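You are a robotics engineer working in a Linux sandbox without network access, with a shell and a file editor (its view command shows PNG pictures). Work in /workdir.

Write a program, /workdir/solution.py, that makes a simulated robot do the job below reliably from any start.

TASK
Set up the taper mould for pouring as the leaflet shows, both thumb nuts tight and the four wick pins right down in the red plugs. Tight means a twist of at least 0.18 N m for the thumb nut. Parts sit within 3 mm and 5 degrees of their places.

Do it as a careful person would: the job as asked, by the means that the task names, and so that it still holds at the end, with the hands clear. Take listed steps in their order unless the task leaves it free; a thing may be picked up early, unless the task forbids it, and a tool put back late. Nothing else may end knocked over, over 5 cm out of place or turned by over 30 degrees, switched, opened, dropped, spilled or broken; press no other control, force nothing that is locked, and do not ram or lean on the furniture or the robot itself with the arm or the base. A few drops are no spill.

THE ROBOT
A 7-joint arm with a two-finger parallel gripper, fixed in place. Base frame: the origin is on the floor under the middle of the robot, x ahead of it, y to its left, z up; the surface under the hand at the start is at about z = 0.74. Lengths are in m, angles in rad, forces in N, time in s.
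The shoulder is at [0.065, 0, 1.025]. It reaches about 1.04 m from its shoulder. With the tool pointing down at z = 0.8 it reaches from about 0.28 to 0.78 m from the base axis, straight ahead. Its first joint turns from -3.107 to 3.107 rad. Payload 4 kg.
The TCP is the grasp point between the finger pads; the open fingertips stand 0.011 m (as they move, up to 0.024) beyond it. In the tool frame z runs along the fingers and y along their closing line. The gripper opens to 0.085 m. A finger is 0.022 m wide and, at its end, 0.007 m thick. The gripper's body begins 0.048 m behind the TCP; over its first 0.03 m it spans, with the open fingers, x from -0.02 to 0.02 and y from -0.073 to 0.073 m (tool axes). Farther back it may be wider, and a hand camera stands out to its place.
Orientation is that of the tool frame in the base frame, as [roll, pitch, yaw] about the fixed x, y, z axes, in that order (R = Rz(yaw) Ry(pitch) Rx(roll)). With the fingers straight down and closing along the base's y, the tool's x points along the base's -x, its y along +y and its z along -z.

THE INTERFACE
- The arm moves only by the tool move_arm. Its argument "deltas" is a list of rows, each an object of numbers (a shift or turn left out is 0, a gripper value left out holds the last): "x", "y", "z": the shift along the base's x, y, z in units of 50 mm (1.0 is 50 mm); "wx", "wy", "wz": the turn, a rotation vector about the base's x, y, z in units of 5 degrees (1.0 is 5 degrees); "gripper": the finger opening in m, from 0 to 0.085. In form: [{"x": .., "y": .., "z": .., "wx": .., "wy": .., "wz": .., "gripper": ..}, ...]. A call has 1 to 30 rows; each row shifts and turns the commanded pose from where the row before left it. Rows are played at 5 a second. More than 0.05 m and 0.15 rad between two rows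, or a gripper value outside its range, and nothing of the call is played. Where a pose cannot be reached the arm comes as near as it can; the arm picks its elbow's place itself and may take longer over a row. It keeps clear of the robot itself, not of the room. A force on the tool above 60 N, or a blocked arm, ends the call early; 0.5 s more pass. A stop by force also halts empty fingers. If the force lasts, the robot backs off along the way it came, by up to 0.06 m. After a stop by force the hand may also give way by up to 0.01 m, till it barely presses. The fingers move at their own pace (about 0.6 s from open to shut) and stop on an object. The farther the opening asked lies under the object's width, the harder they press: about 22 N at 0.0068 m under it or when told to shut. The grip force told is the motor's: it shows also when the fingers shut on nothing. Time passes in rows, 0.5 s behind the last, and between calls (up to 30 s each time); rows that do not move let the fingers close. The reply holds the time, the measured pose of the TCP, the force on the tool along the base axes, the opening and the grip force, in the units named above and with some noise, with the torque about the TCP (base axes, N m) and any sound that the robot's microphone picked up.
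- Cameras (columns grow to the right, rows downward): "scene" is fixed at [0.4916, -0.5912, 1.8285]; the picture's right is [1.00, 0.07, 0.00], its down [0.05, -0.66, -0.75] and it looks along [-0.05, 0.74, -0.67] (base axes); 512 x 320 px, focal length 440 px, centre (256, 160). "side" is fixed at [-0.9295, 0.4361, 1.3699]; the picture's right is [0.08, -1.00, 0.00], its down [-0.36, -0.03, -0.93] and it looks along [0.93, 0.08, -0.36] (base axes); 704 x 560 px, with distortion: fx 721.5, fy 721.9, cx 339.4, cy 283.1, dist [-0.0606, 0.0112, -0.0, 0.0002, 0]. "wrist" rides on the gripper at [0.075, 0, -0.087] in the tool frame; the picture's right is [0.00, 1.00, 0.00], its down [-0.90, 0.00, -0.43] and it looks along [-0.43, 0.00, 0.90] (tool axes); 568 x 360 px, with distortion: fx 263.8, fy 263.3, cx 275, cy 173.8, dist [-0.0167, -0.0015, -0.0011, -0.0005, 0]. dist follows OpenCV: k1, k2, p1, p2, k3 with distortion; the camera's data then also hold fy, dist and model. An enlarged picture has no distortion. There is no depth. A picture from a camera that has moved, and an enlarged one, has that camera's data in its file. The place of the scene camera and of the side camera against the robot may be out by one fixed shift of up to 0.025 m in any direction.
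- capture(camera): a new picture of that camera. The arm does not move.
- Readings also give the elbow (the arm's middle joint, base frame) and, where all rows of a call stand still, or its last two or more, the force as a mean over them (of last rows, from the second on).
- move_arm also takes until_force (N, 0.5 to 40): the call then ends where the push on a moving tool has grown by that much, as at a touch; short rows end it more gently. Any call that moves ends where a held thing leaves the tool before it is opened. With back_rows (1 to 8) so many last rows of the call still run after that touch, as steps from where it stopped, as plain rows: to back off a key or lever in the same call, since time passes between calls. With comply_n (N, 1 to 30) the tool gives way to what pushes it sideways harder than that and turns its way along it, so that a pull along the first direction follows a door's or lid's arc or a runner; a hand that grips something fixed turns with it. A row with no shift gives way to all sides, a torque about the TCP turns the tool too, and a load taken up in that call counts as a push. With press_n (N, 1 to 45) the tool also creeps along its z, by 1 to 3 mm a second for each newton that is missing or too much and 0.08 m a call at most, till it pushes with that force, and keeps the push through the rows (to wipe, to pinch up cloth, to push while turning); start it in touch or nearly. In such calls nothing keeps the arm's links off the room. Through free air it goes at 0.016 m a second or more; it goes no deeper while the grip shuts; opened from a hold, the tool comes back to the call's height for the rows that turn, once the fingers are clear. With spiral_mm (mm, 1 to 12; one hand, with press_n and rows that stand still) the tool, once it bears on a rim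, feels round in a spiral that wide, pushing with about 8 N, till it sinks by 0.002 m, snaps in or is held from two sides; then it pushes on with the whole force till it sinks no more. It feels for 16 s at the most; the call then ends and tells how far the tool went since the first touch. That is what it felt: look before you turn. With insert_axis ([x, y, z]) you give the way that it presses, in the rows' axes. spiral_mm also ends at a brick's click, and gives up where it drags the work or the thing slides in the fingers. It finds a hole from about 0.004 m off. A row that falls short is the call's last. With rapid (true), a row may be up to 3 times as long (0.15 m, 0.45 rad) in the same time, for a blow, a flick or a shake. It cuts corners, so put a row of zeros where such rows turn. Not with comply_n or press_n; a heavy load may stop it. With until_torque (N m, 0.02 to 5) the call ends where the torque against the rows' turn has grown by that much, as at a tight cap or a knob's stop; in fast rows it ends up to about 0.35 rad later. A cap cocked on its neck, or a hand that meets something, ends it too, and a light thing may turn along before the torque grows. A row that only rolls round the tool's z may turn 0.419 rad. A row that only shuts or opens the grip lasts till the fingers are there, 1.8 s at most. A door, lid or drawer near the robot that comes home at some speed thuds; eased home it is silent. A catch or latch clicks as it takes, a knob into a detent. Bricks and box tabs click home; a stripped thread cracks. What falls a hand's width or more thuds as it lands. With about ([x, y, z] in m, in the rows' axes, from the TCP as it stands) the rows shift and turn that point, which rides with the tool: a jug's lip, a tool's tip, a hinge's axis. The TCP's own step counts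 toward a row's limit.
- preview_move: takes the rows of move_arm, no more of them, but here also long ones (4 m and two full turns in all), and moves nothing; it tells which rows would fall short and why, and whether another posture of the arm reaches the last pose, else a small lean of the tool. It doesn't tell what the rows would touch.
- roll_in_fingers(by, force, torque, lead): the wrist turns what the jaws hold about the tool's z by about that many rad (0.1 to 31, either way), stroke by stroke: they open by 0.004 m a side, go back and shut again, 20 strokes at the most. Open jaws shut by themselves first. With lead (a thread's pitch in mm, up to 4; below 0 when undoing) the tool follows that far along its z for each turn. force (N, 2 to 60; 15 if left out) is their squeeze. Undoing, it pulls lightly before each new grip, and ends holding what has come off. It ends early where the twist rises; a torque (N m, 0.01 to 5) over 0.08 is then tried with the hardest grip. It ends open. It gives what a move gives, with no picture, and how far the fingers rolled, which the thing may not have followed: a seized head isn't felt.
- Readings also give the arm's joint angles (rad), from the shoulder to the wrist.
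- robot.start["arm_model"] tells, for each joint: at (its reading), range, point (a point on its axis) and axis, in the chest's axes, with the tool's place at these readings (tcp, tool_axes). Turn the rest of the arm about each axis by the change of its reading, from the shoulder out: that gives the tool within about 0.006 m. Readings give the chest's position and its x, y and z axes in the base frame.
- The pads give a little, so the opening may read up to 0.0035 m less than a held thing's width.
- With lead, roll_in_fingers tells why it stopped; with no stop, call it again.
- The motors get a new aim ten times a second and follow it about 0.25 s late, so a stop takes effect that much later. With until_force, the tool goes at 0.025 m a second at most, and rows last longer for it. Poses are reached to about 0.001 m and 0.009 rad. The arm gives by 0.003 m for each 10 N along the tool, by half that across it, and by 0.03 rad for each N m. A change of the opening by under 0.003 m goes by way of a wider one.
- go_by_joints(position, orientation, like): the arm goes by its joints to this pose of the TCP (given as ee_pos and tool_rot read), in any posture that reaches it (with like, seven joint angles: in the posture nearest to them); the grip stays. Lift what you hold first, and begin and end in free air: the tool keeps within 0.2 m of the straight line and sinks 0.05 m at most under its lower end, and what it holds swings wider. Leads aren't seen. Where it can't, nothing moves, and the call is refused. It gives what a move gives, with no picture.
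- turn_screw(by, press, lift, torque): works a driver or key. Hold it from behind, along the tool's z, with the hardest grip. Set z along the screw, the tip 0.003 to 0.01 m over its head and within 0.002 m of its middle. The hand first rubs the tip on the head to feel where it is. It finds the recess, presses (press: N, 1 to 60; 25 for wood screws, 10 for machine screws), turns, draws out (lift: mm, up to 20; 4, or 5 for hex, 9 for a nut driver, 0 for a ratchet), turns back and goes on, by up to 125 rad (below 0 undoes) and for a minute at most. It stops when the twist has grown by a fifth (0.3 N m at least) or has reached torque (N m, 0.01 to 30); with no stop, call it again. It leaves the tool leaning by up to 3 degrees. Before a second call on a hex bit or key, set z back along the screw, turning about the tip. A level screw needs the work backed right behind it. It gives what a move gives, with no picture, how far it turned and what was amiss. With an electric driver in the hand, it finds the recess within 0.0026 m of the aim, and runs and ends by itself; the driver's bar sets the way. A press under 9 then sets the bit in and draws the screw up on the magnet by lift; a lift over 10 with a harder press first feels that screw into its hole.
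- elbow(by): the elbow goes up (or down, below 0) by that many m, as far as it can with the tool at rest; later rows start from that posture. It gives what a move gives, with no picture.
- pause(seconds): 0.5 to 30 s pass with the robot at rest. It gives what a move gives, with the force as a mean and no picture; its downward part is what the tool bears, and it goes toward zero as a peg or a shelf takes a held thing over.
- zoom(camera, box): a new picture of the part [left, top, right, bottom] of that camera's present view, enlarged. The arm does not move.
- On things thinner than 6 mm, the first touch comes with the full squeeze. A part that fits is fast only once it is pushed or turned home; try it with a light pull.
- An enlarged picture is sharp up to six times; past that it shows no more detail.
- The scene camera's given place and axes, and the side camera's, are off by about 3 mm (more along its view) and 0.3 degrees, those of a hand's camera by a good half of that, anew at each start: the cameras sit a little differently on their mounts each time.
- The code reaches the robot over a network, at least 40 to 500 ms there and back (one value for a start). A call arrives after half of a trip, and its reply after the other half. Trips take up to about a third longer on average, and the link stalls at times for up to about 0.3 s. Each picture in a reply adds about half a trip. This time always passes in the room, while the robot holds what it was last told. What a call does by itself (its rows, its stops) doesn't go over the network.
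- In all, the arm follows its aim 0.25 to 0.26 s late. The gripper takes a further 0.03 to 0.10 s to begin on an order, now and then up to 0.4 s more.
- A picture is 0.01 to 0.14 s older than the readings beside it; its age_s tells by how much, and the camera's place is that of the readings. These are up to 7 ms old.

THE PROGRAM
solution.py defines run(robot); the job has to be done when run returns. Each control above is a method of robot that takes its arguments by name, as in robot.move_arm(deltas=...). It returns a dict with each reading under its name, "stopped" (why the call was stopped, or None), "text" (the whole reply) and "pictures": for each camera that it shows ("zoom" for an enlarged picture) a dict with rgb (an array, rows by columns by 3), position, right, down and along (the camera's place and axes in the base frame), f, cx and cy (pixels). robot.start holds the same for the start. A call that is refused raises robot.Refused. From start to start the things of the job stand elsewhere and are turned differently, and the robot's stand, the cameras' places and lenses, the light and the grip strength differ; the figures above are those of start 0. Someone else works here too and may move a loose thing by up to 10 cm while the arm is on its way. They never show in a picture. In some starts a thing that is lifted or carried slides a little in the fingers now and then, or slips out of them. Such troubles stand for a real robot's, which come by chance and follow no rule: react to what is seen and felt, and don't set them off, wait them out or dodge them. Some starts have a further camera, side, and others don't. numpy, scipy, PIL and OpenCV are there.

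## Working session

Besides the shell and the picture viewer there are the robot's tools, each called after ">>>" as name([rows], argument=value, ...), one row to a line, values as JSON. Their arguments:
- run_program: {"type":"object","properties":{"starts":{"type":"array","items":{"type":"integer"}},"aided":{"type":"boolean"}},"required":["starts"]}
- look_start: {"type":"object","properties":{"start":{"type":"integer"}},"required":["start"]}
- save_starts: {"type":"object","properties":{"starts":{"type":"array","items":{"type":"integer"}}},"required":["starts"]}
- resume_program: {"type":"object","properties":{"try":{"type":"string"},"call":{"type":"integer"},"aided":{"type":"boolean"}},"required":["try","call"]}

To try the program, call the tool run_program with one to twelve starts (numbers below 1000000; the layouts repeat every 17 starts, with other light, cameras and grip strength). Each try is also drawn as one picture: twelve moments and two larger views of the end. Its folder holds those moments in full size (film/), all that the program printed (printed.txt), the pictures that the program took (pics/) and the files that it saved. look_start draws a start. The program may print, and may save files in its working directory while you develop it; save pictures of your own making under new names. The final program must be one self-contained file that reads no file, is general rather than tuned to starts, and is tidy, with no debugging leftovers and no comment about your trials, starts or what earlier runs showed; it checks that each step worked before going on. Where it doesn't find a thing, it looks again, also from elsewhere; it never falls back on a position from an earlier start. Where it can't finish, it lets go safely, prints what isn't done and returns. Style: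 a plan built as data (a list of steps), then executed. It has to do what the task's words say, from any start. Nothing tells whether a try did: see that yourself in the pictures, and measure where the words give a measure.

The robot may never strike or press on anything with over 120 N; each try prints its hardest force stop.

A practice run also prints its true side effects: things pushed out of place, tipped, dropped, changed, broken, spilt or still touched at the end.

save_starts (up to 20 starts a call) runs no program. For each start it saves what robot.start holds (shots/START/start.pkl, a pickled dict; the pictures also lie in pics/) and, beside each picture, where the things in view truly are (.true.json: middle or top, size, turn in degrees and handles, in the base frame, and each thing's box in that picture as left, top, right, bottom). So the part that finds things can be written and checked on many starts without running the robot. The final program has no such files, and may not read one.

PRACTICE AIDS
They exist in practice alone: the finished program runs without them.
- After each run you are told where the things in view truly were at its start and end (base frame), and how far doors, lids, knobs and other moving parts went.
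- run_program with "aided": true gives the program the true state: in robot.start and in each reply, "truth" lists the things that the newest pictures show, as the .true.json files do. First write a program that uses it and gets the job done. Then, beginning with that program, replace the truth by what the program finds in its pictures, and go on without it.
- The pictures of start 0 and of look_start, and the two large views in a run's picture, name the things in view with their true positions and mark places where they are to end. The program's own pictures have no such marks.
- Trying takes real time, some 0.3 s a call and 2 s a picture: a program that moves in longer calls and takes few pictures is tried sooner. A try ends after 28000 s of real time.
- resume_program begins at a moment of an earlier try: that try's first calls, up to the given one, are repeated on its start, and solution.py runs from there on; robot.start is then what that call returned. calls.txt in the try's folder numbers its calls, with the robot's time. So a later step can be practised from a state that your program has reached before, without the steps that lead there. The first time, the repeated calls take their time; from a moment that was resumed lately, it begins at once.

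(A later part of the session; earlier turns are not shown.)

>>> run_program(starts=[120,121,122,123,124,125,126,127,128,129,131,134], aided=true)

```text
start 120: the program ran to its end; ended at 2226 s after 768 calls; force stops 0; side effects: none; picture: runs/019_start120/film.png
truly, at the start (base frame, m): mould base middle [0.495, 0.015, 0.817], turned 180.0 degrees; tip plug middle [0.465, 0.445, 0.752], turned -38.0 degrees; tip plug middle [0.542, 0.44, 0.752], turned -108.0 degrees; tip plug middle [0.521, 0.257, 0.752], turned -74.0 degrees; tip plug middle [0.406, 0.255, 0.752], turned 139.0 degrees; mould tube middle [0.609, 0.505, 0.785], turned -147.0 degrees; mould tube middle [0.474, 0.141, 0.785], turned -114.0 degrees; mould tube middle [0.643, 0.119, 0.785], turned -77.0 degrees; mould tube middle [0.649, 0.564, 0.785], turned 7.0 degrees; pouring head middle [0.768, 0.486, 0.752], turned 116.0 degrees; pin guide middle [0.693, -0.192, 0.756], turned -88.0 degrees; wick pin middle [0.592, -0.102, 0.812], turned -85.0 degrees; wick pin middle [0.596, -0.152, 0.812], turned -85.0 degrees; wick pin middle [0.598, -0.201, 0.812], turned -85.0 degrees; wick pin middle [0.602, -0.251, 0.812], turned -85.0 degrees; thumb nut middle [0.451, -0.118, 0.747], turned -122.0 degrees
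truly, at the end (base frame, m): mould base middle [0.495, 0.016, 0.817], turned 180.0 degrees; tip plug middle [0.472, 0.015, 0.764], turned -103.0 degrees; tip plug middle [0.564, 0.015, 0.764], turned -82.0 degrees; tip plug middle [0.426, 0.016, 0.764], turned -67.0 degrees; tip plug middle [0.518, 0.015, 0.764], turned 135.0 degrees; mould tube middle [0.426, 0.016, 0.811], turned 154.0 degrees; mould tube middle [0.518, 0.015, 0.811], turned -130.0 degrees; mould tube middle [0.472, 0.015, 0.811], turned -67.0 degrees; mould tube middle [0.565, 0.014, 0.811], turned -23.0 degrees; pouring head middle [0.495, 0.015, 0.862], turned 180.0 degrees; pin guide middle [0.496, 0.015, 0.878], turned 0.0 degrees; wick pin middle [0.592, -0.102, 0.812], turned -85.0 degrees; wick pin middle [0.596, -0.152, 0.812], turned -85.0 degrees; wick pin middle [0.598, -0.201, 0.812], turned -85.0 degrees; wick pin middle [0.602, -0.251, 0.812], turned -85.0 degrees; thumb nut middle [0.38, 0.016, 0.89], turned -159.0 degrees
slot 9 [('nut', 2)]
pouring head on the tubes: the head is not as it was seen
pouring head on the tubes: the head is not as it was seen
pouring head on the tubes: the head is not as it was seen
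pouring head on the tubes: the head is not as it was seen
pouring head on the tubes: the head is not as it was seen
pouring head on the tubes: the head is not as it was seen
pouring head on the tubes: the arm did not get there
practice drop nut
thumb nut 2 on its stud: the nut has left the fingers
Stopping: the nut cannot be gripped
Not done: thumb nut 2 on its stud
Not done: thumb nut 2 snug
Not done: thumb nut 1 snug
Not done: thumb nut 2 tight
Not done: thumb nut 1 tight
Not done: thumb nut 2 still tight
Not done: wick pin 1 through the guide
Not done: wick pin 1 right down in its plug
Not done: wick pin 2 through the guide
Not done: wick pin 2 right down in its plug
Not done: wick pin 3 through the guide
Not done: wick pin 3 right down in its plug
Not done: wick pin 4 through the guide
Not done: wick pin 4 right down in its plug
Not done: the whole mould looked over
calls 768 real 3356 cpu 422

start 121: the program ran to its end; ended at 2609 s after 799 calls; force stops 0; side effects: none; picture: runs/019_start121/film.png
truly, at the start (base frame, m): mould base middle [0.571, 0.151, 0.817], turned -104.0 degrees; tip plug middle [0.418, 0.489, 0.752], turned 166.0 degrees; tip plug middle [0.371, 0.435, 0.752], turned 149.0 degrees; tip plug middle [0.434, 0.359, 0.752], turned -54.0 degrees; tip plug middle [0.342, 0.234, 0.752], turned -37.0 degrees; mould tube middle [0.335, 0.374, 0.785], turned 28.0 degrees; mould tube middle [0.557, 0.34, 0.795], turned -83.0 degrees; mould tube middle [0.631, 0.48, 0.785], turned -124.0 degrees; mould tube middle [0.452, 0.125, 0.785], turned -14.0 degrees; pouring head middle [0.592, 0.6, 0.752], turned 175.0 degrees; pin guide middle [0.647, -0.152, 0.756], turned -90.0 degrees; wick pin middle [0.544, -0.066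, 0.812], turned -83.0 degrees; wick pin middle [0.55, -0.116, 0.812], turned -83.0 degrees; wick pin middle [0.554, -0.165, 0.812], turned -83.0 degrees; wick pin middle [0.56, -0.214, 0.812], turned -83.0 degrees; thumb nut middle [0.479, -0.019, 0.747], turned -98.0 degrees
truly, at the end (base frame, m): mould base middle [0.571, 0.151, 0.817], turned -104.0 degrees; tip plug middle [0.587, 0.218, 0.764], turned 168.0 degrees; tip plug middle [0.576, 0.173, 0.764], turned 136.0 degrees; tip plug middle [0.554, 0.084, 0.764], turned -43.0 degrees; tip plug middle [0.565, 0.129, 0.764], turned -22.0 degrees; mould tube middle [0.565, 0.129, 0.811], turned -7.0 degrees; mould tube middle [0.576, 0.173, 0.811], turned -84.0 degrees; mould tube middle [0.586, 0.218, 0.811], turned 128.0 degrees; mould tube middle [0.554, 0.084, 0.811], turned 21.0 degrees; pouring head middle [0.57, 0.152, 0.862], turned -104.0 degrees; pin guide middle [0.57, 0.151, 0.878], turned 76.0 degrees; wick pin middle [0.576, 0.174, 0.832], turned -112.0 degrees; wick pin middle [0.554, 0.084, 0.832], turned -7.0 degrees; wick pin middle [0.559, -0.331, 0.744], turned 86.0 degrees; wick pin middle [0.564, 0.129, 0.832], turned -76.0 degrees; thumb nut middle [0.544, 0.04, 0.889], turned -169.0 degrees
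slot 0 [('pin', 4)]
tube 4 on its plug: the tube has left the fingers
tube 4 on its plug: the tube is not as it was seen
pouring head on the tubes: the head is not as it was seen
wick pin 1 right down in its plug: the pin is not right down
practice drop pin
wick pin 4 through the guide: the pin has left the fingers
Stopping: no pin can be made ready
Not done: wick pin 4 through the guide
Not done: wick pin 4 right down in its plug
Not done: the whole mould looked over
calls 799 real 4225 cpu 267

start 122: the program ran to its end; ended at 2381 s after 719 calls; force stops 0; side effects: none; picture: runs/019_start122/film.png
truly, at the start (base frame, m): mould base middle [0.427, 0.026, 0.817], turned -172.0 degrees; tip plug middle [0.551, 0.556, 0.752], turned -168.0 degrees; tip plug middle [0.475, 0.398, 0.752], turned -141.0 degrees; tip plug middle [0.495, 0.318, 0.752], turned -91.0 degrees; tip plug middle [0.514, 0.166, 0.752], turned -65.0 degrees; mould tube middle [0.445, 0.14, 0.785], turned -109.0 degrees; mould tube middle [0.604, 0.574, 0.785], turned -20.0 degrees; mould tube middle [0.41, 0.351, 0.785], turned 37.0 degrees; mould tube middle [0.639, 0.009, 0.785], turned 91.0 degrees; pouring head middle [0.624, 0.382, 0.752], turned -93.0 degrees; pin guide middle [0.632, -0.174, 0.756], turned -83.0 degrees; wick pin middle [0.532, -0.139, 0.812], turned -91.0 degrees; wick pin middle [0.531, -0.189, 0.812], turned -91.0 degrees; wick pin middle [0.528, -0.237, 0.812], turned -91.0 degrees; wick pin middle [0.527, -0.287, 0.812], turned -91.0 degrees; thumb nut middle [0.493, -0.07, 0.747], turned -79.0 degrees
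truly, at the end (base frame, m): mould base middle [0.427, 0.026, 0.817], turned -172.0 degrees; tip plug middle [0.495, 0.035, 0.764], turned 134.0 degrees; tip plug middle [0.358, 0.016, 0.764], turned 159.0 degrees; tip plug middle [0.404, 0.022, 0.764], turned -93.0 degrees; tip plug middle [0.45, 0.029, 0.764], turned -93.0 degrees; mould tube middle [0.449, 0.029, 0.811], turned -98.0 degrees; mould tube middle [0.495, 0.036, 0.811], turned 63.0 degrees; mould tube middle [0.358, 0.016, 0.811], turned 60.0 degrees; mould tube middle [0.404, 0.023, 0.811], turned 100.0 degrees; pouring head middle [0.427, 0.026, 0.862], turned -172.0 degrees; pin guide middle [0.427, 0.026, 0.878], turned 8.0 degrees; wick pin middle [0.359, 0.017, 0.832], turned -62.0 degrees; wick pin middle [0.496, 0.035, 0.832], turned -27.0 degrees; wick pin middle [0.404, 0.023, 0.832], turned -74.0 degrees; wick pin middle [0.45, 0.029, 0.832], turned -74.0 degrees; thumb nut middle [0.313, 0.01, 0.889], turned -88.0 degrees
slot 11 []
tube 4 on its plug: the tube is not as it was seen
calls 719 real 4215 cpu 505

start 123: the program ran to its end; ended at 2798 s after 1020 calls; force stops 0; side effects: none; picture: runs/019_start123/film.png
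truly, at the start (base frame, m): mould base middle [0.407, 0.377, 0.817], turned 45.0 degrees; tip plug middle [0.096, 0.661, 0.752], turned 165.0 degrees; tip plug middle [0.097, 0.488, 0.752], turned -137.0 degrees; tip plug middle [0.182, 0.446, 0.752], turned 121.0 degrees; tip plug middle [0.235, 0.511, 0.752], turned 109.0 degrees; mould tube middle [0.335, 0.566, 0.785], turned 119.0 degrees; mould tube middle [0.384, 0.487, 0.785], turned -136.0 degrees; mould tube middle [0.131, 0.83, 0.785], turned -108.0 degrees; mould tube middle [0.237, 0.598, 0.785], turned 24.0 degrees; pouring head middle [0.288, 0.741, 0.752], turned -42.0 degrees; pin guide middle [0.711, 0.351, 0.756], turned -45.0 degrees; wick pin middle [0.565, 0.37, 0.812], turned -45.0 degrees; wick pin middle [0.6, 0.335, 0.812], turned -45.0 degrees; wick pin middle [0.633, 0.299, 0.812], turned -45.0 degrees; wick pin middle [0.669, 0.264, 0.812], turned -45.0 degrees; thumb nut middle [0.45, 0.26, 0.747], turned 18.0 degrees
truly, at the end (base frame, m): mould base middle [0.408, 0.377, 0.817], turned 45.0 degrees; tip plug middle [0.424, 0.393, 0.764], turned 161.0 degrees; tip plug middle [0.456, 0.426, 0.764], turned -138.0 degrees; tip plug middle [0.391, 0.36, 0.764], turned 84.0 degrees; tip plug middle [0.359, 0.328, 0.764], turned 128.0 degrees; mould tube middle [0.358, 0.327, 0.811], turned 89.0 degrees; mould tube middle [0.423, 0.393, 0.811], turned -144.0 degrees; mould tube middle [0.457, 0.426, 0.811], turned -139.0 degrees; mould tube middle [0.391, 0.36, 0.811], turned 10.0 degrees; pouring head middle [0.407, 0.377, 0.862], turned 45.0 degrees; pin guide middle [0.407, 0.377, 0.878], turned 45.0 degrees; wick pin middle [0.423, 0.393, 0.832], turned -17.0 degrees; wick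 pin middle [0.391, 0.361, 0.832], turned -3.0 degrees; wick pin middle [0.358, 0.329, 0.832], turned 8.0 degrees; wick pin middle [0.456, 0.425, 0.832], turned 24.0 degrees; thumb nut middle [0.489, 0.457, 0.888], turned -21.0 degrees
slot 8 [('nut', 1)]
tube 3 on its plug: the tube has left the fingers
pin guide on the head: the hand met something on its way down
practice drop nut
thumb nut 1 on its stud: the nut has left the fingers
wick pin 2 right down in its plug: the pin is not right down
wick pin 2 right down in its plug: the pin is not right down
wick pin 2 right down in its plug: the pin is not right down
wick pin 4 right down in its plug: the pin is not right down
wick pin 4 right down in its plug: the pin is not right down
wick pin 4 right down in its plug: the pin is not right down
wick pin 4 right down in its plug: the pin is not right down
wick pin 4 right down in its plug: the pin is not right down
wick pin 4 right down in its plug: the pin is not right down
wick pin 4 right down in its plug: the pin is not right down
wick pin 4 right down in its plug: the pin is not right down
wick pin 4 right down in its plug: the pin is not right down
wick pin 4 right down in its plug: the pin is not right down
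wick pin 4 right down in its plug: the pin is not right down
wick pin 4 right down in its plug: the pin is not right down
wick pin 4 right down in its plug: the pin is not right down
Stopping: too much has gone wrong
Not done: wick pin 4 right down in its plug
Not done: the whole mould looked over
calls 1020 real 4636 cpu 324

start 124: the program ran to its end; ended at 2521 s after 820 calls; force stops 0; side effects: none; picture: runs/019_start124/film.png
truly, at the start (base frame, m): mould base middle [0.492, 0.159, 0.817], turned 25.0 degrees; tip plug middle [0.578, 0.549, 0.752], turned -8.0 degrees; tip plug middle [0.399, 0.386, 0.752], turned -100.0 degrees; tip plug middle [0.463, 0.429, 0.752], turned -110.0 degrees; tip plug middle [0.479, 0.347, 0.752], turned -8.0 degrees; mould tube middle [0.343, 0.404, 0.785], turned 53.0 degrees; mould tube middle [0.437, 0.548, 0.785], turned 124.0 degrees; mould tube middle [0.556, 0.488, 0.795], turned 68.0 degrees; mould tube middle [0.609, 0.431, 0.775], turned 29.0 degrees; pouring head middle [0.638, 0.445, 0.752], turned -88.0 degrees; pin guide middle [0.651, -0.155, 0.756], turned -90.0 degrees; wick pin middle [0.565, -0.059, 0.812], turned -96.0 degrees; wick pin middle [0.56, -0.109, 0.812], turned -96.0 degrees; wick pin middle [0.553, -0.157, 0.812], turned -96.0 degrees; wick pin middle [0.548, -0.207, 0.812], turned -96.0 degrees; thumb nut middle [0.349, 0.016, 0.747], turned -93.0 degrees
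truly, at the end (base frame, m): mould base middle [0.492, 0.158, 0.817], turned 25.0 degrees; tip plug middle [0.554, 0.188, 0.764], turned -62.0 degrees; tip plug middle [0.43, 0.129, 0.764], turned -138.0 degrees; tip plug middle [0.512, 0.168, 0.764], turned -168.0 degrees; tip plug middle [0.471, 0.149, 0.764], turned -7.0 degrees; mould tube middle [0.43, 0.129, 0.811], turned 20.0 degrees; mould tube middle [0.512, 0.168, 0.811], turned 100.0 degrees; mould tube middle [0.471, 0.149, 0.811], turned 53.0 degrees; mould tube middle [0.554, 0.188, 0.811], turned -77.0 degrees; pouring head middle [0.492, 0.159, 0.862], turned -155.0 degrees; pin guide middle [0.492, 0.158, 0.878], turned 25.0 degrees; wick pin middle [0.513, 0.168, 0.832], turned -33.0 degrees; wick pin middle [0.43, 0.129, 0.832], turned -48.0 degrees; wick pin middle [0.555, 0.102, 0.754], turned -32.0 degrees; wick pin middle [0.471, 0.148, 0.832], turned -36.0 degrees; thumb nut middle [0.596, 0.207, 0.888], turned -156.0 degrees
slot 7 [('tube', 3)]
plug 1 in its socket: the plug has left the fingers
practice drop tube
tube 3 on its plug: the tube has left the fingers
wick pin 4 through the guide: the pin has left the fingers
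Stopping: no further pin is to be seen
Not done: wick pin 4 through the guide
Not done: wick pin 4 right down in its plug
Not done: the whole mould looked over
calls 820 real 4487 cpu 574

start 125: the program ran to its end; ended at 2127 s after 700 calls; force stops 0; side effects: none; picture: runs/019_start125/film.png
truly, at the start (base frame, m): mould base middle [0.478, -0.075, 0.817], turned 14.0 degrees; tip plug middle [0.51, 0.46, 0.752], turned 57.0 degrees; tip plug middle [0.337, 0.279, 0.752], turned -122.0 degrees; tip plug middle [0.581, 0.129, 0.752], turned -147.0 degrees; tip plug middle [0.525, 0.053, 0.752], turned -164.0 degrees; mould tube middle [0.764, 0.303, 0.785], turned 77.0 degrees; mould tube middle [0.345, 0.4, 0.785], turned -29.0 degrees; mould tube middle [0.477, 0.332, 0.785], turned 56.0 degrees; mould tube middle [0.437, 0.092, 0.785], turned -162.0 degrees; pouring head middle [0.641, 0.264, 0.752], turned -90.0 degrees; pin guide middle [0.646, -0.321, 0.756], turned -91.0 degrees; wick pin middle [0.558, -0.209, 0.812], turned -91.0 degrees; wick pin middle [0.557, -0.259, 0.812], turned -91.0 degrees; wick pin middle [0.553, -0.308, 0.812], turned -91.0 degrees; wick pin middle [0.552, -0.358, 0.812], turned -91.0 degrees; thumb nut middle [0.467, -0.254, 0.747], turned -89.0 degrees
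truly, at the end (base frame, m): mould base middle [0.488, -0.072, 0.817], turned 14.0 degrees; tip plug middle [0.51, -0.066, 0.764], turned -3.0 degrees; tip plug middle [0.421, -0.089, 0.764], turned -163.0 degrees; tip plug middle [0.555, -0.055, 0.764], turned -153.0 degrees; tip plug middle [0.465, -0.078, 0.764], turned 180.0 degrees; mould tube middle [0.555, -0.054, 0.811], turned 74.0 degrees; mould tube middle [0.465, -0.078, 0.811], turned -82.0 degrees; mould tube middle [0.509, -0.066, 0.811], turned 3.0 degrees; mould tube middle [0.421, -0.089, 0.811], turned -172.0 degrees; pouring head middle [0.487, -0.072, 0.862], turned -166.0 degrees; pin guide middle [0.487, -0.072, 0.878], turned 14.0 degrees; wick pin middle [0.51, -0.066, 0.832], turned -44.0 degrees; wick pin middle [0.421, -0.089, 0.832], turned 130.0 degrees; wick pin middle [0.554, -0.055, 0.832], turned -41.0 degrees; wick pin middle [0.465, -0.078, 0.832], turned -43.0 degrees; thumb nut middle [0.376, -0.101, 0.889], turned -126.0 degrees
slot 2 [('pin', 3)]
practice drop pin
wick pin 3 through the guide: the pin has left the fingers
wick pin 3 through the guide: the pin does not sit as it should
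calls 700 real 3952 cpu 307

start 126: the program ran to its end; ended at 1926 s after 762 calls; force stops 0; side effects: none; picture: runs/019_start126/film.png
truly, at the start (base frame, m): mould base middle [0.487, 0.417, 0.817], turned -45.0 degrees; tip plug middle [0.074, 0.575, 0.752], turned 14.0 degrees; tip plug middle [0.13, 0.381, 0.752], turned -60.0 degrees; tip plug middle [0.238, 0.351, 0.752], turned -52.0 degrees; tip plug middle [0.283, 0.277, 0.752], turned -123.0 degrees; mould tube middle [0.376, 0.402, 0.785], turned -52.0 degrees; mould tube middle [0.299, 0.339, 0.785], turned 12.0 degrees; mould tube middle [0.425, 0.314, 0.785], turned -72.0 degrees; mould tube middle [0.284, 0.461, 0.785], turned -81.0 degrees; pouring head middle [0.338, 0.765, 0.752], turned 92.0 degrees; pin guide middle [0.737, 0.242, 0.756], turned -46.0 degrees; wick pin middle [0.605, 0.245, 0.812], turned -43.0 degrees; wick pin middle [0.641, 0.211, 0.812], turned -43.0 degrees; wick pin middle [0.675, 0.176, 0.812], turned -43.0 degrees; wick pin middle [0.712, 0.142, 0.812], turned -43.0 degrees; thumb nut middle [0.479, 0.261, 0.747], turned -57.0 degrees
truly, at the end (base frame, m): mould base middle [0.487, 0.417, 0.817], turned -45.0 degrees; tip plug middle [0.504, 0.401, 0.764], turned -22.0 degrees; tip plug middle [0.471, 0.433, 0.764], turned -29.0 degrees; tip plug middle [0.438, 0.465, 0.764], turned 16.0 degrees; tip plug middle [0.536, 0.369, 0.764], turned -162.0 degrees; mould tube middle [0.47, 0.432, 0.811], turned 9.0 degrees; mould tube middle [0.504, 0.401, 0.811], turned -21.0 degrees; mould tube middle [0.536, 0.369, 0.811], turned -98.0 degrees; mould tube middle [0.438, 0.466, 0.811], turned -43.0 degrees; pouring head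 middle [0.487, 0.417, 0.862], turned -45.0 degrees; pin guide middle [0.486, 0.417, 0.878], turned -45.0 degrees; wick pin middle [0.605, 0.245, 0.812], turned -43.0 degrees; wick pin middle [0.502, 0.401, 0.832], turned -1.0 degrees; wick pin middle [0.675, 0.176, 0.812], turned -43.0 degrees; wick pin middle [0.712, 0.142, 0.812], turned -43.0 degrees; thumb nut middle [0.569, 0.337, 0.889], turned -113.0 degrees
slot 4 [('plug', 2)]
practice drop plug
plug 2 in its socket: the plug has left the fingers
tube 4 on its plug: the tube has left the fingers
wick pin 1 right down in its plug: the pin is not right down
wick pin 1 right down in its plug: the pin is not right down
wick pin 1 right down in its plug: the pin is not right down
wick pin 1 right down in its plug: the pin is not right down
wick pin 1 right down in its plug: the pin is not right down
wick pin 1 right down in its plug: the pin is not right down
wick pin 1 right down in its plug: the pin is not right down
wick pin 1 right down in its plug: the pin is not right down
wick pin 1 right down in its plug: the pin is not right down
wick pin 1 right down in its plug: the pin is not right down
wick pin 1 right down in its plug: the pin is not right down
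wick pin 1 right down in its plug: the pin is not right down
wick pin 1 right down in its plug: the pin is not right down
wick pin 1 right down in its plug: the pin is not right down
wick pin 1 right down in its plug: the pin is not right down
wick pin 1 right down in its plug: the pin is not right down
wick pin 1 right down in its plug: the pin is not right down
Stopping: too much has gone wrong
Not done: wick pin 1 right down in its plug
Not done: wick pin 2 through the guide
Not done: wick pin 2 right down in its plug
Not done: wick pin 3 through the guide
Not done: wick pin 3 right down in its plug
Not done: wick pin 4 through the guide
Not done: wick pin 4 right down in its plug
Not done: the whole mould looked over
calls 762 real 3454 cpu 176

start 127: the program ran to its end; ended at 2503 s after 751 calls; force stops 0; side effects: none; picture: runs/019_start127/film.png
truly, at the start (base frame, m): mould base middle [0.446, 0.046, 0.817], turned -174.0 degrees; tip plug middle [0.355, 0.333, 0.752], turned -92.0 degrees; tip plug middle [0.415, 0.231, 0.752], turned -64.0 degrees; tip plug middle [0.471, 0.274, 0.752], turned 81.0 degrees; tip plug middle [0.383, 0.159, 0.752], turned 58.0 degrees; mould tube middle [0.471, 0.151, 0.785], turned -97.0 degrees; mould tube middle [0.728, 0.245, 0.785], turned 72.0 degrees; mould tube middle [0.572, 0.243, 0.795], turned -79.0 degrees; mould tube middle [0.413, 0.282, 0.785], turned -78.0 degrees; pouring head middle [0.633, 0.296, 0.752], turned -89.0 degrees; pin guide middle [0.637, -0.327, 0.756], turned -90.0 degrees; wick pin middle [0.545, -0.113, 0.812], turned -90.0 degrees; wick pin middle [0.545, -0.163, 0.812], turned -90.0 degrees; wick pin middle [0.543, -0.212, 0.812], turned -90.0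 degrees; wick pin middle [0.542, -0.262, 0.812], turned -90.0 degrees; thumb nut middle [0.373, -0.172, 0.747], turned 26.0 degrees
truly, at the end (base frame, m): mould base middle [0.446, 0.046, 0.817], turned -174.0 degrees; tip plug middle [0.378, 0.039, 0.764], turned -30.0 degrees; tip plug middle [0.514, 0.054, 0.764], turned 52.0 degrees; tip plug middle [0.423, 0.044, 0.764], turned 67.0 degrees; tip plug middle [0.469, 0.049, 0.764], turned 90.0 degrees; mould tube middle [0.469, 0.05, 0.811], turned -56.0 degrees; mould tube middle [0.514, 0.055, 0.811], turned -41.0 degrees; mould tube middle [0.423, 0.043, 0.811], turned -130.0 degrees; mould tube middle [0.377, 0.039, 0.811], turned -72.0 degrees; pouring head middle [0.446, 0.047, 0.862], turned -174.0 degrees; pin guide middle [0.446, 0.047, 0.878], turned 6.0 degrees; wick pin middle [0.378, 0.039, 0.832], turned -47.0 degrees; wick pin middle [0.612, -0.163, 0.744], turned -148.0 degrees; wick pin middle [0.469, 0.049, 0.832], turned -75.0 degrees; wick pin middle [0.423, 0.044, 0.832], turned -73.0 degrees; thumb nut middle [0.332, 0.034, 0.889], turned -20.0 degrees
slot 1 [('pin', 4)]
plug 2 in its socket: the plug is not as it was seen
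practice drop pin
wick pin 4 through the guide: the pin has left the fingers
wick pin 4 through the guide: the fingers did not close on the pin
Stopping: the pin cannot be gripped
Not done: wick pin 4 through the guide
Not done: wick pin 4 right down in its plug
Not done: the whole mould looked over
calls 751 real 4647 cpu 666

start 128: the program ran to its end; ended at 1951 s after 717 calls; force stops 0; side effects: none; picture: runs/019_start128/film.png
truly, at the start (base frame, m): mould base middle [0.379, 0.314, 0.817], turned 7.0 degrees; tip plug middle [0.046, 0.643, 0.752], turned 152.0 degrees; tip plug middle [0.1, 0.541, 0.752], turned 110.0 degrees; tip plug middle [0.213, 0.554, 0.752], turned -139.0 degrees; tip plug middle [0.227, 0.418, 0.752], turned 10.0 degrees; mould tube middle [0.473, 0.507, 0.785], turned 138.0 degrees; mould tube middle [0.266, 0.754, 0.785], turned -26.0 degrees; mould tube middle [0.347, 0.491, 0.785], turned 133.0 degrees; mould tube middle [0.258, 0.461, 0.785], turned 138.0 degrees; pouring head middle [0.365, 0.744, 0.752], turned -136.0 degrees; pin guide middle [0.711, 0.28, 0.756], turned -45.0 degrees; wick pin middle [0.574, 0.285, 0.812], turned -44.0 degrees; wick pin middle [0.61, 0.25, 0.812], turned -44.0 degrees; wick pin middle [0.644, 0.215, 0.812], turned -44.0 degrees; wick pin middle [0.68, 0.181, 0.812], turned -44.0 degrees; thumb nut middle [0.467, 0.183, 0.747], turned -73.0 degrees
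truly, at the end (base frame, m): mould base middle [0.379, 0.314, 0.817], turned 7.0 degrees; tip plug middle [0.402, 0.316, 0.764], turned 84.0 degrees; tip plug middle [0.31, 0.305, 0.764], turned 56.0 degrees; tip plug middle [0.356, 0.311, 0.764], turned -151.0 degrees; tip plug middle [0.447, 0.323, 0.764], turned 48.0 degrees; mould tube middle [0.356, 0.311, 0.811], turned 127.0 degrees; mould tube middle [0.447, 0.323, 0.811], turned -43.0 degrees; mould tube middle [0.31, 0.304, 0.811], turned 87.0 degrees; mould tube middle [0.401, 0.316, 0.811], turned 103.0 degrees; pouring head middle [0.379, 0.314, 0.862], turned -173.0 degrees; pin guide middle [0.379, 0.314, 0.878], turned 7.0 degrees; wick pin middle [0.356, 0.312, 0.832], turned -57.0 degrees; wick pin middle [0.448, 0.323, 0.832], turned -27.0 degrees; wick pin middle [0.31, 0.306, 0.832], turned -39.0 degrees; wick pin middle [0.402, 0.317, 0.832], turned -39.0 degrees; thumb nut middle [0.493, 0.328, 0.888], turned 140.0 degrees
slot 3 [('pin', 4)]
plug 3 in its socket: the plug sits badly in the fingers
tube 4 on its plug: the tube is not as it was seen
practice drop pin
wick pin 4 through the guide: the pin has left the fingers
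calls 717 real 3487 cpu 168

start 129: the program ran to its end; ended at 1728 s after 576 calls; force stops 0; side effects: none; picture: runs/019_start129/film.png
truly, at the start (base frame, m): mould base middle [0.45, -0.158, 0.817], turned -178.0 degrees; tip plug middle [0.473, 0.348, 0.752], turned 154.0 degrees; tip plug middle [0.495, 0.283, 0.752], turned -8.0 degrees; tip plug middle [0.427, 0.157, 0.752], turned -81.0 degrees; tip plug middle [0.438, 0.033, 0.752], turned -155.0 degrees; mould tube middle [0.53, 0.033, 0.785], turned -40.0 degrees; mould tube middle [0.349, -0.017, 0.785], turned 69.0 degrees; mould tube middle [0.623, 0.005, 0.785], turned -101.0 degrees; mould tube middle [0.709, 0.225, 0.785], turned -4.0 degrees; pouring head middle [0.627, 0.242, 0.752], turned -92.0 degrees; pin guide middle [0.651, -0.39, 0.756], turned -92.0 degrees; wick pin middle [0.539, -0.279, 0.812], turned -83.0 degrees; wick pin middle [0.545, -0.329, 0.812], turned -83.0 degrees; wick pin middle [0.549, -0.377, 0.812], turned -83.0 degrees; wick pin middle [0.554, -0.427, 0.812], turned -83.0 degrees; thumb nut middle [0.428, -0.293, 0.747], turned -75.0 degrees
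truly, at the end (base frame, m): mould base middle [0.45, -0.157, 0.817], turned -178.0 degrees; tip plug middle [0.473, -0.156, 0.764], turned 89.0 degrees; tip plug middle [0.427, -0.158, 0.764], turned -50.0 degrees; tip plug middle [0.519, -0.154, 0.764], turned -132.0 degrees; tip plug middle [0.381, -0.16, 0.764], turned 179.0 degrees; mould tube middle [0.518, -0.154, 0.811], turned -20.0 degrees; mould tube middle [0.427, -0.158, 0.811], turned 49.0 degrees; mould tube middle [0.473, -0.155, 0.811], turned -125.0 degrees; mould tube middle [0.38, -0.16, 0.811], turned -50.0 degrees; pouring head middle [0.45, -0.157, 0.862], turned -178.0 degrees; pin guide middle [0.45, -0.157, 0.878], turned 2.0 degrees; wick pin middle [0.473, -0.156, 0.832], turned -42.0 degrees; wick pin middle [0.427, -0.157, 0.832], turned -46.0 degrees; wick pin middle [0.381, -0.16, 0.832], turned -61.0 degrees; wick pin middle [0.519, -0.154, 0.832], turned -76.0 degrees; thumb nut middle [0.335, -0.161, 0.889], turned -141.0 degrees
slot 6 [('tube', 2)]
practice drop tube
tube 2 on its plug: the tube has left the fingers
thumb nut 2 snug: the nut is not right down
calls 576 real 3358 cpu 178

start 131: the program ran to its end; ended at 1868 s after 597 calls; force stops 0; side effects: none; picture: runs/019_start131/film.png
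truly, at the start (base frame, m): mould base middle [0.511, 0.103, 0.817], turned -91.0 degrees; tip plug middle [0.41, 0.482, 0.752], turned 80.0 degrees; tip plug middle [0.37, 0.306, 0.752], turned -31.0 degrees; tip plug middle [0.477, 0.373, 0.752], turned 171.0 degrees; tip plug middle [0.486, 0.318, 0.752], turned -79.0 degrees; mould tube middle [0.562, 0.541, 0.785], turned -28.0 degrees; mould tube middle [0.345, 0.199, 0.785], turned -12.0 degrees; mould tube middle [0.425, 0.101, 0.785], turned -102.0 degrees; mould tube middle [0.373, 0.134, 0.785], turned -113.0 degrees; pouring head middle [0.717, 0.469, 0.752], turned -138.0 degrees; pin guide middle [0.651, -0.205, 0.756], turned -90.0 degrees; wick pin middle [0.556, -0.082, 0.812], turned -88.0 degrees; wick pin middle [0.558, -0.131, 0.812], turned -88.0 degrees; wick pin middle [0.558, -0.18, 0.812], turned -88.0 degrees; wick pin middle [0.56, -0.23, 0.812], turned -88.0 degrees; thumb nut middle [0.436, -0.073, 0.747], turned 153.0 degrees
truly, at the end (base frame, m): mould base middle [0.512, 0.102, 0.817], turned -91.0 degrees; tip plug middle [0.511, 0.079, 0.764], turned 53.0 degrees; tip plug middle [0.512, 0.171, 0.764], turned -78.0 degrees; tip plug middle [0.512, 0.125, 0.764], turned 179.0 degrees; mould tube middle [0.512, 0.171, 0.811], turned -27.0 degrees; mould tube middle [0.512, 0.125, 0.811], turned -5.0 degrees; mould tube middle [0.51, 0.034, 0.811], turned -75.0 degrees; mould tube middle [0.511, 0.079, 0.811], turned -125.0 degrees; pouring head middle [0.511, 0.102, 0.862], turned -91.0 degrees; pin guide middle [0.511, 0.102, 0.878], turned 89.0 degrees; wick pin middle [0.512, 0.125, 0.832], turned -82.0 degrees; wick pin middle [0.513, 0.171, 0.832], turned 35.0 degrees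; wick pin middle [0.51, 0.033, 0.832], turned 41.0 degrees; wick pin middle [0.511, 0.079, 0.832], turned -79.0 degrees; thumb nut middle [0.514, 0.217, 0.888], turned 13.0 degrees; thumb nut middle [0.51, -0.012, 0.889], turned -166.0 degrees
slot 5 [('plug', 4)]
practice drop plug
plug 4 in its socket: the plug has left the fingers
calls 597 real 3401 cpu 154

start 134: the program ran to its end; ended at 2508 s after 908 calls; force stops 0; side effects: none; picture: runs/019_start134/film.png
truly, at the start (base frame, m): mould base middle [0.425, 0.063, 0.817], turned 21.0 degrees; tip plug middle [0.325, 0.433, 0.752], turned -18.0 degrees; tip plug middle [0.328, 0.333, 0.752], turned -26.0 degrees; tip plug middle [0.514, 0.264, 0.752], turned 8.0 degrees; tip plug middle [0.366, 0.205, 0.752], turned -147.0 degrees; mould tube middle [0.556, 0.46, 0.785], turned -62.0 degrees; mould tube middle [0.652, 0.1, 0.785], turned 94.0 degrees; mould tube middle [0.55, 0.185, 0.753], turned -83.0 degrees; mould tube middle [0.611, 0.002, 0.785], turned -71.0 degrees; pouring head middle [0.725, 0.483, 0.752], turned 65.0 degrees; pin guide middle [0.641, -0.213, 0.756], turned -93.0 degrees; wick pin middle [0.532, -0.147, 0.812], turned -87.0 degrees; wick pin middle [0.535, -0.197, 0.812], turned -87.0 degrees; wick pin middle [0.535, -0.246, 0.812], turned -87.0 degrees; wick pin middle [0.538, -0.296, 0.812], turned -87.0 degrees; thumb nut middle [0.355, -0.072, 0.747], turned -56.0 degrees
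truly, at the end (base frame, m): mould base middle [0.425, 0.063, 0.817], turned 21.0 degrees; tip plug middle [0.36, 0.038, 0.764], turned -69.0 degrees; tip plug middle [0.446, 0.072, 0.764], turned -39.0 degrees; tip plug middle [0.489, 0.087, 0.764], turned -34.0 degrees; tip plug middle [0.404, 0.055, 0.764], turned -139.0 degrees; mould tube middle [0.446, 0.072, 0.811], turned -104.0 degrees; mould tube middle [0.36, 0.038, 0.811], turned 80.0 degrees; mould tube middle [0.49, 0.087, 0.811], turned 100.0 degrees; mould tube middle [0.403, 0.054, 0.811], turned -69.0 degrees; pouring head middle [0.425, 0.063, 0.862], turned 21.0 degrees; pin guide middle [0.424, 0.064, 0.878], turned 21.0 degrees; wick pin middle [0.446, 0.072, 0.832], turned -80.0 degrees; wick pin middle [0.489, 0.088, 0.832], turned -50.0 degrees; wick pin middle [0.36, 0.04, 0.832], turned -36.0 degrees; wick pin middle [0.403, 0.055, 0.832], turned -35.0 degrees; thumb nut middle [0.532, 0.104, 0.888], turned -152.0 degrees
slot 10 [('guide', 1)]
tube 4 on its plug: the hand met something on its way down
tube 4 on its plug: the tube has left the fingers
tube 4 on its plug: the tube has left the fingers
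practice drop guide
pin guide on the head: the guide has left the fingers
pin guide on the head: the guide has left the fingers
calls 908 real 4198 cpu 310
```

```bash
cd /workdir; cat /tmp/a.txt /tmp/b.txt | cut -c1-330; grep -h "until_force': 15" runs/019_*/trace.txt | awk '{print $1,$2,$3,$7,$8,$9,$10}' | cut -c1-80 | awk '{print $NF}' | tr '\n' ' '; echo; grep -h "tip pic" runs/019_*/trace.txt | cut -c1-80 | head -70
```

```text
L4 s0 OK sim 1177 calls 473 cpu 524 {'stage': 2} [] [] []
L5 s0 OK sim 1317 calls 532 cpu 625 {'stage': 5} [] [] []
L6 s0 OK sim 1155 calls 458 cpu 357 {'stage': 1} [] [] []
L11 s0 OK sim 1187 calls 482 cpu 277 {'stage': 3} [] [] []
L12 s0 OK sim 1152 calls 465 cpu 172 {'stage': 2} [] [] []
L13 s0 OK sim 1107 calls 440 cpu 121 {} [] [] []
L14 s0 OK sim 1229 calls 490 cpu 159 {'stage': 3} [] [] []
L15 s0 OK sim 1223 calls 486 cpu 178 {'stage': 2} [] [] []
L16 s0 OK sim 1135 calls 456 cpu 137 {'stage': 1} [] [] []
L0 s1 OK sim 1749 calls 730 cpu 927 {'recover': 5, 'stage': 4} ['plug', 'tube', 'head', 'head', 'nut'] [] []
L1 s1 OK sim 1445 calls 592 cpu 488 {'recover': 2, 'stage': 4} ['tube', 'head'] [] []
L2 s1 OK sim 2263 calls 956 cpu 658 {'stage': 15, 'recover': 9} ['pin', 'pin', 'pin', 'pin', 'pin', 'pin', 'pin', 'pin', 'pin'] [] []
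L3 s1 OK sim 1874 calls 764 cpu 308 {'recover': 4, 'stage': 11, 'drag': 1} ['plug', 'plug', 'tube', 'tube'] [] []
L4 s1 OK sim 1829 calls 757 cpu 277 {'recover': 5, 'stage': 7} ['plug', 'plug', 'moved plug', 'tube', 'moved tube', 'tube', 'pin'] [] []
L5 s1 OK sim 1611 calls 664 cpu 189 {'stage': 5, 'recover': 3} ['head', 'moved guide', 'guide'] [] ['pin guide on the head: something has been moved']
L6 s1 OK sim 1468 calls 593 cpu 180 {'stage': 4, 'recover': 2} ['nut', 'pin'] [] []
L7 s1 OK sim 1336 calls 539 cpu 197 {'recover': 1, 'stage': 5, 'drag': 2} ['plug'] ['hit pin f=None held=tube'] []
L8 s1 OK sim 1473 calls 606 cpu 227 {'recover': 3, 'stage': 2} ['tube', 'guide', 'nut'] [] []
L9 s1 OK sim 1733 calls 719 cpu 281 {'recover': 4, 'stage': 7} ['plug', 'plug', 'plug', 'pin'] [] []
L10 s1 FAIL 15 sim 1834 calls 764 cpu 391 {'recover': 6, 'stage': 13, 'drag': 2} ['tube', 'guide', 'nut', 'pin', 'pin'] ['hit head f=6 held=None'] ['thumb nut 2 on its stud: the hand met something on its way down', 'Stopping: the pin cannot be gripped']
L11 s1 OK sim 1427 calls 583 cpu 239 {'stage': 6, 'recover': 2, 'drag': 1} ['plug', 'plug'] [] []
L12 s1 OK sim 1670 calls 705 cpu 270 {'recover': 4, 'stage': 7} ['plug', 'plug', 'tube', 'tube'] [] []
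L13 s1 FAIL 7 sim 491 calls 301 cpu 64 {'recover': 1} ['tube'] [] ['Stopping: no further tube is to be seen']
786.0] 785.8] 790.3] 789.9] 786.4] 785.6] 785.6] 921.2] 921.2] 921.5] 921.3] 921.5] 921.3] 921.4] 921.2] 921.3] 921.2] 921.1] 921.1] 921.4] 921.3] 921.1] 921.1] 921.1] 921.1] 921.0] 921.3] 921.1] 921.2] 921.1] 921.1] 920.9] 921.0] 921.2] 921.3] 921.3] 921.3] F F F F 921.2] 921.3] 921.3] 921.2] 921.2] 921.4] 921.3] 920.9] 921.2] 921.3] 921.3] 921.3] 921.3] 921.3] 921.3] 921.3] 921.2] 921.6] 921.3] 921.2] 921.3] 921.5] 921.3] 921.2] 921.4] 921.2] 921.3] 921.6] 921.3] 921.2] 921.3] 921.3] 921.4] 921.2] 921.3] 921.2] 
     tip pic 526 [ 3.4  0.0 -0.0] at [ -1.0   0.3 138.8] i162
     tip pic 528 [ 0.2  0.2 -0.0] at [   2.4    0.3  138.8] i163
     tip pic 581 [-1.7  0.0 -0.0] at [ -0.3   0.1 137.1] i183
     tip pic 583 [ 0.2 -0.5  0.0] at [ -2.0   0.1 137.1] i184
     tip pic 616 [-3.6  0.0 -0.1] at [ -1.1  -0.2 137.5] i196
     tip pic 618 [-0.1  0.0 -0.0] at [ -4.7  -0.2 137.4] i197
     tip pic 587 [ 3.1  1.5 -0.0] at [ -0.4  -0.8 140.4] i131
     tip pic 589 [-0.1 -0.2  0.0] at [   2.7    0.7  140.4] i132
     tip pic 620 [ 3.4  0.8 -0.1] at [  0.1  -0.4 138.7] i142
     tip pic 622 [-0.4 -0.0  0.0] at [   3.5    0.3  138.6] i143
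     tip pic 650 [-3.3  0.5 -0.1] at [ -1.3  -0.3 137.5] i153
     tip pic 652 [-0.1 -0.2 -0.0] at [ -4.6   0.2 137.4] i154
     tip pic 681 [-3.6  0.5 -0.1] at [ -0.4   0.7 137.6] i164
     tip pic 683 [ 0.2  0.5  0.0] at [ -4.0   1.2 137.5] i165
     tip pic 563 [-3.3  1.2 -0.0] at [ -0.4  -0.5 136.1] i161
     tip pic 565 [-0.1 -0.2 -0.0] at [ -3.7   0.7 136.1] i162
     tip pic 595 [-3.3  0.5 -0.0] at [ -0.6   0.6 138.4] i174
     tip pic 597 [-0.1 -0.5 -0.0] at [ -3.9   1.1 138.4] i175
     tip pic 694 [ 2.5 -0.2 -0.0] at [ -0.1  -0.3 138.8] i228
     tip pic 696 [ 0.2  0.0 -0.0] at [  2.3  -0.5 138.8] i229
     tip pic 730 [ 1.8 -1.2 -0.0] at [ -0.6   0.2 137.5] i239
     tip pic 732 [ 0.2  1.0  0.0] at [  1.2  -1.0 137.5] i240
     tip pic 537 [ 2.5  0.3 -0.0] at [  0.5  -0.2 138.2] i153
     tip pic 539 [ 0.2 -0.0 -0.0] at [   2.9    0.1  138.2] i154
     tip pic 569 [-3.0 -0.0 -0.0] at [ -0.4   0.2 137.4] i164
     tip pic 571 [ 0.2  0.5  0.0] at [ -3.4   0.2 137.4] i165
     tip pic 599 [-2.7 -0.2 -0.0] at [ -0.5   0.4 137.5] i175
     tip pic 601 [-0.1 -0.2 -0.0] at [ -3.2   0.1 137.5] i176
     tip pic 442 [ 2.8 -0.0 -0.0] at [   0.4    0.1  135.3] i125
     tip pic 444 [-0.1  0.0  0.0] at [   3.1    0.1  135.3] i126
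     tip pic 476 [-3.3  0.0 -0.0] at [   0.6    0.0  137.6] i136
     tip pic 478 [ 0.2  0.2  0.0] at [ -2.7   0.0 137.6] i137
     tip pic 573 [-6.7 -0.7  6.2] at [  86.7    0.2  106.0] i166
     tip pic 575 [-0.3  0.2  0.3] at [ 80.1  -0.6 112.2] i167
     tip pic 635 [ 0.9 -3.2 -0.0] at [ -0.4   2.0 140.3] i192
     tip pic 637 [ 0.2  0.5  0.0] at [  0.4  -1.3 140.3] i193
     tip pic 668 [ 4.1  1.7 -0.1] at [ -0.6  -0.1 137.8] i204
     tip pic 670 [-0.1 -0.5  0.0] at [   3.4    1.7  137.7] i205
     tip pic 473 [-2.4  0.0 -0.0] at [ -0.6   0.1 136.2] i143
     tip pic 475 [-0.4 -0.3 -0.0] at [ -3.0   0.1 136.2] i144
     tip pic 525 [ 3.4  0.2 -0.0] at [   0.1    0.2  138.3] i132
     tip pic 527 [-0.1 -0.2  0.0] at [   3.5    0.5  138.3] i133
     tip pic 560 [ 2.5  0.2 -0.0] at [ -0.6   0.2 137.2] i143
     tip pic 562 [ 0.2  0.0 -0.0] at [   1.9    0.5  137.2] i144
     tip pic 594 [-3.3  0.7 -0.1] at [ -0.2  -0.4 137.2] i154
     tip pic 596 [ 0.5 -0.2  0.0] at [ -3.6   0.4 137.1] i155
     tip pic 581 [-2.4 -0.7 -0.0] at [   0.6    0.0  138.6] i150
     tip pic 583 [-0.1  1.0 -0.0] at [ -1.8  -0.7 138.6] i151
     tip pic 612 [ 3.4 -0.2 -0.1] at [  0.6  -0.7 140.1] i163
     tip pic 614 [ 0.2  0.3 -0.0] at [  4.0  -1.0 140.0] i164
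     tip pic 648 [ 4.7  0.5 -0.1] at [ -0.1  -0.7 138.7] i176
     tip pic 650 [-0.1 -0.7  0.0] at [  4.6  -0.2 138.6] i177
     tip pic 450 [-1.7 -0.3 -0.0] at [ -0.5   0.7 137.9] i131
     tip pic 452 [-0.4  0.5 -0.0] at [ -2.2   0.4 137.9] i132
     tip pic 481 [-2.0  0.2 -0.0] at [ -0.8   0.3 138.2] i144
     tip pic 483 [-0.1  0.0 -0.0] at [ -2.8   0.5 138.2] i145
     tip pic 512 [ 3.4 -0.2 -0.0] at [   0.1    0.6  137.9] i155
     tip pic 514 [ 0.2  0.0 -0.0] at [   3.5    0.3  137.9] i156
     tip pic 543 [ 2.5  0.8 -0.0] at [ -0.0  -0.3 136.8] i166
     tip pic 545 [ 0.2 -0.0 -0.0] at [   2.4    0.5  136.8] i167
     tip pic 462 [ 3.1 -1.0 -0.0] at [ -0.2   0.1 137.8] i132
     tip pic 464 [-0.1  1.3  0.0] at [  2.9  -0.9 137.8] i133
     tip pic 493 [-2.4 -0.5 -0.0] at [ -0.1   0.2 136.6] i145
     tip pic 495 [-0.4 -0.5 -0.0] at [ -2.5  -0.3 136.6] i146
     tip pic 526 [ 4.1  0.8 -0.1] at [  0.2  -0.6 135.6] i158
     tip pic 528 [ 0.2  0.2 -0.0] at [   4.3    0.1  135.5] i159
     tip pic 567 [-2.0  1.0 -0.0] at [ -0.0  -0.7 136.4] i179
     tip pic 569 [-0.4 -0.2 -0.0] at [ -2.1   0.3 136.4] i180
     tip pic 771 [ 2.8 -0.8 -0.0] at [   0.5    0.1  137.4] i171
     tip pic 773 [-0.1  0.2  0.0] at [  3.2  -0.7 137.4] i172
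```

```bash
cd /workdir; grep -n -m1 -A22 "> press" runs/019_start126/trace.txt | cut -c1-250
```

```text
656:> press ('pin', -23)
657-   #483 t1352 move[6]  p [ 503.7  401.3  950.7] F [ 0.4  0.8  0.0] w40.5 j3 -0.1 j7 0.0 
658-> check_mould
659-     fit head pics [484] q0.95 d [-0.3 -0.4 -0.0] rot [ 0.0 -0.0 -0.1] foot110.0 err [-0.2  0.3 -1.0] i147
660-   #485 t1355 move[6]  p [ 504.7  401.2  950.3] F [-0.1 -0.6  0.1] w40.5 j3 -0.1 j7 0.0 
661-   #486 t1356 move[2]  p [ 504.8  401.2  950.4] F [-0.2  0.2  0.1] w0.1 j3 -0.1 j7 0.0 
662-   #487 t1358 move[2] {'until_force': 6} p [ 503.9  402.6  935.2] F [-0.4 -0.7 -0.9] w0.1 j3 -0.1 j7 0.0 
663-   #488 t1358 move[2] {'until_force': 6} p [ 503.7  402.6  935.2] F [ 0.6 -0.2  0.1] w0.1 j3 -0.1 j7 -0.0 
664-   #489 t1360 move[2] {'until_force': 6} p [ 502.9  401.7  935.3] F [ 0.7 -0.1 -0.3] w0.1 j3 -0.1 j7 -0.0 
665-   #490 t1363 move[13] {'until_force': 15} p [ 503.7  401.0  921.2] F [-3.0 -1.7 13.7] w0.1 j3 -0.1 j7 0.0 
666-   #491 t1365 move[5] {'until_force': 20} p [ 504.5  400.2  957.5] F [ 0.6  0.7 -0.3] w0.1 j3 -0.1 j7 0.0 
667-   #492 t1367 move[2]  p [ 504.5  400.2  957.5] F [ 0.4 -0.1  0.6] w40.2 j3 -0.1 j7 0.0 
668-> check_seat ('pin', -23)
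669-     fit pin pics [493] q0.79 d [-1.0  0.2 -0.6] rot [ 0.3 -0.1 -0.0] foot25.9 err [-0.4  1.1 -1.7] i148
670-     fit pin pics [493] q0.62 d [-0.8  0.4  0.5] rot [ 0.5 -0.1  0.0] foot31.0 err [-0.1  1.5  3.3] i149
671-     fit pin pics [493] q0.54 d [-0.7  0.5 -0.9] rot [ 0.6  0.1  0.0] foot33.6 err [-0.2  1.7  6.0] i150
672-!! Setback the pin is not right down
673-   truth [('base', 487, 417, 817, 0), ('plug', 504, 401, 764, 0), ('plug', 471, 433, 764, 0), ('plug', 438, 465, 764, 0), ('plug', 536, 369, 764, 0), ('tube', 470, 432, 811, 0), ('tube', 504, 401, 811, 0), ('tube', 536, 369, 811, 0), ('tube', 438
674-> recover
675-   #494 t1370 move[5] {'until_force': 20} p [  504.0   399.9  1007.3] F [-0.1 -0.6  0.5] w40.2 j3 -0.1 j7 0.0 
676-> inspect
677-   #495 t1376 move[22]  p [  505.1   348.1  1024.0] F [-0.1  0.5  1.0] w85.2 j3 0.2 j7 -1.7 
678-   #497 t1380 move[18]  p [ 321.6  423.9  974.1] F [ 0.0 -0.3 -0.1] w85.2 j3 0.3 j7 -1.9 
```

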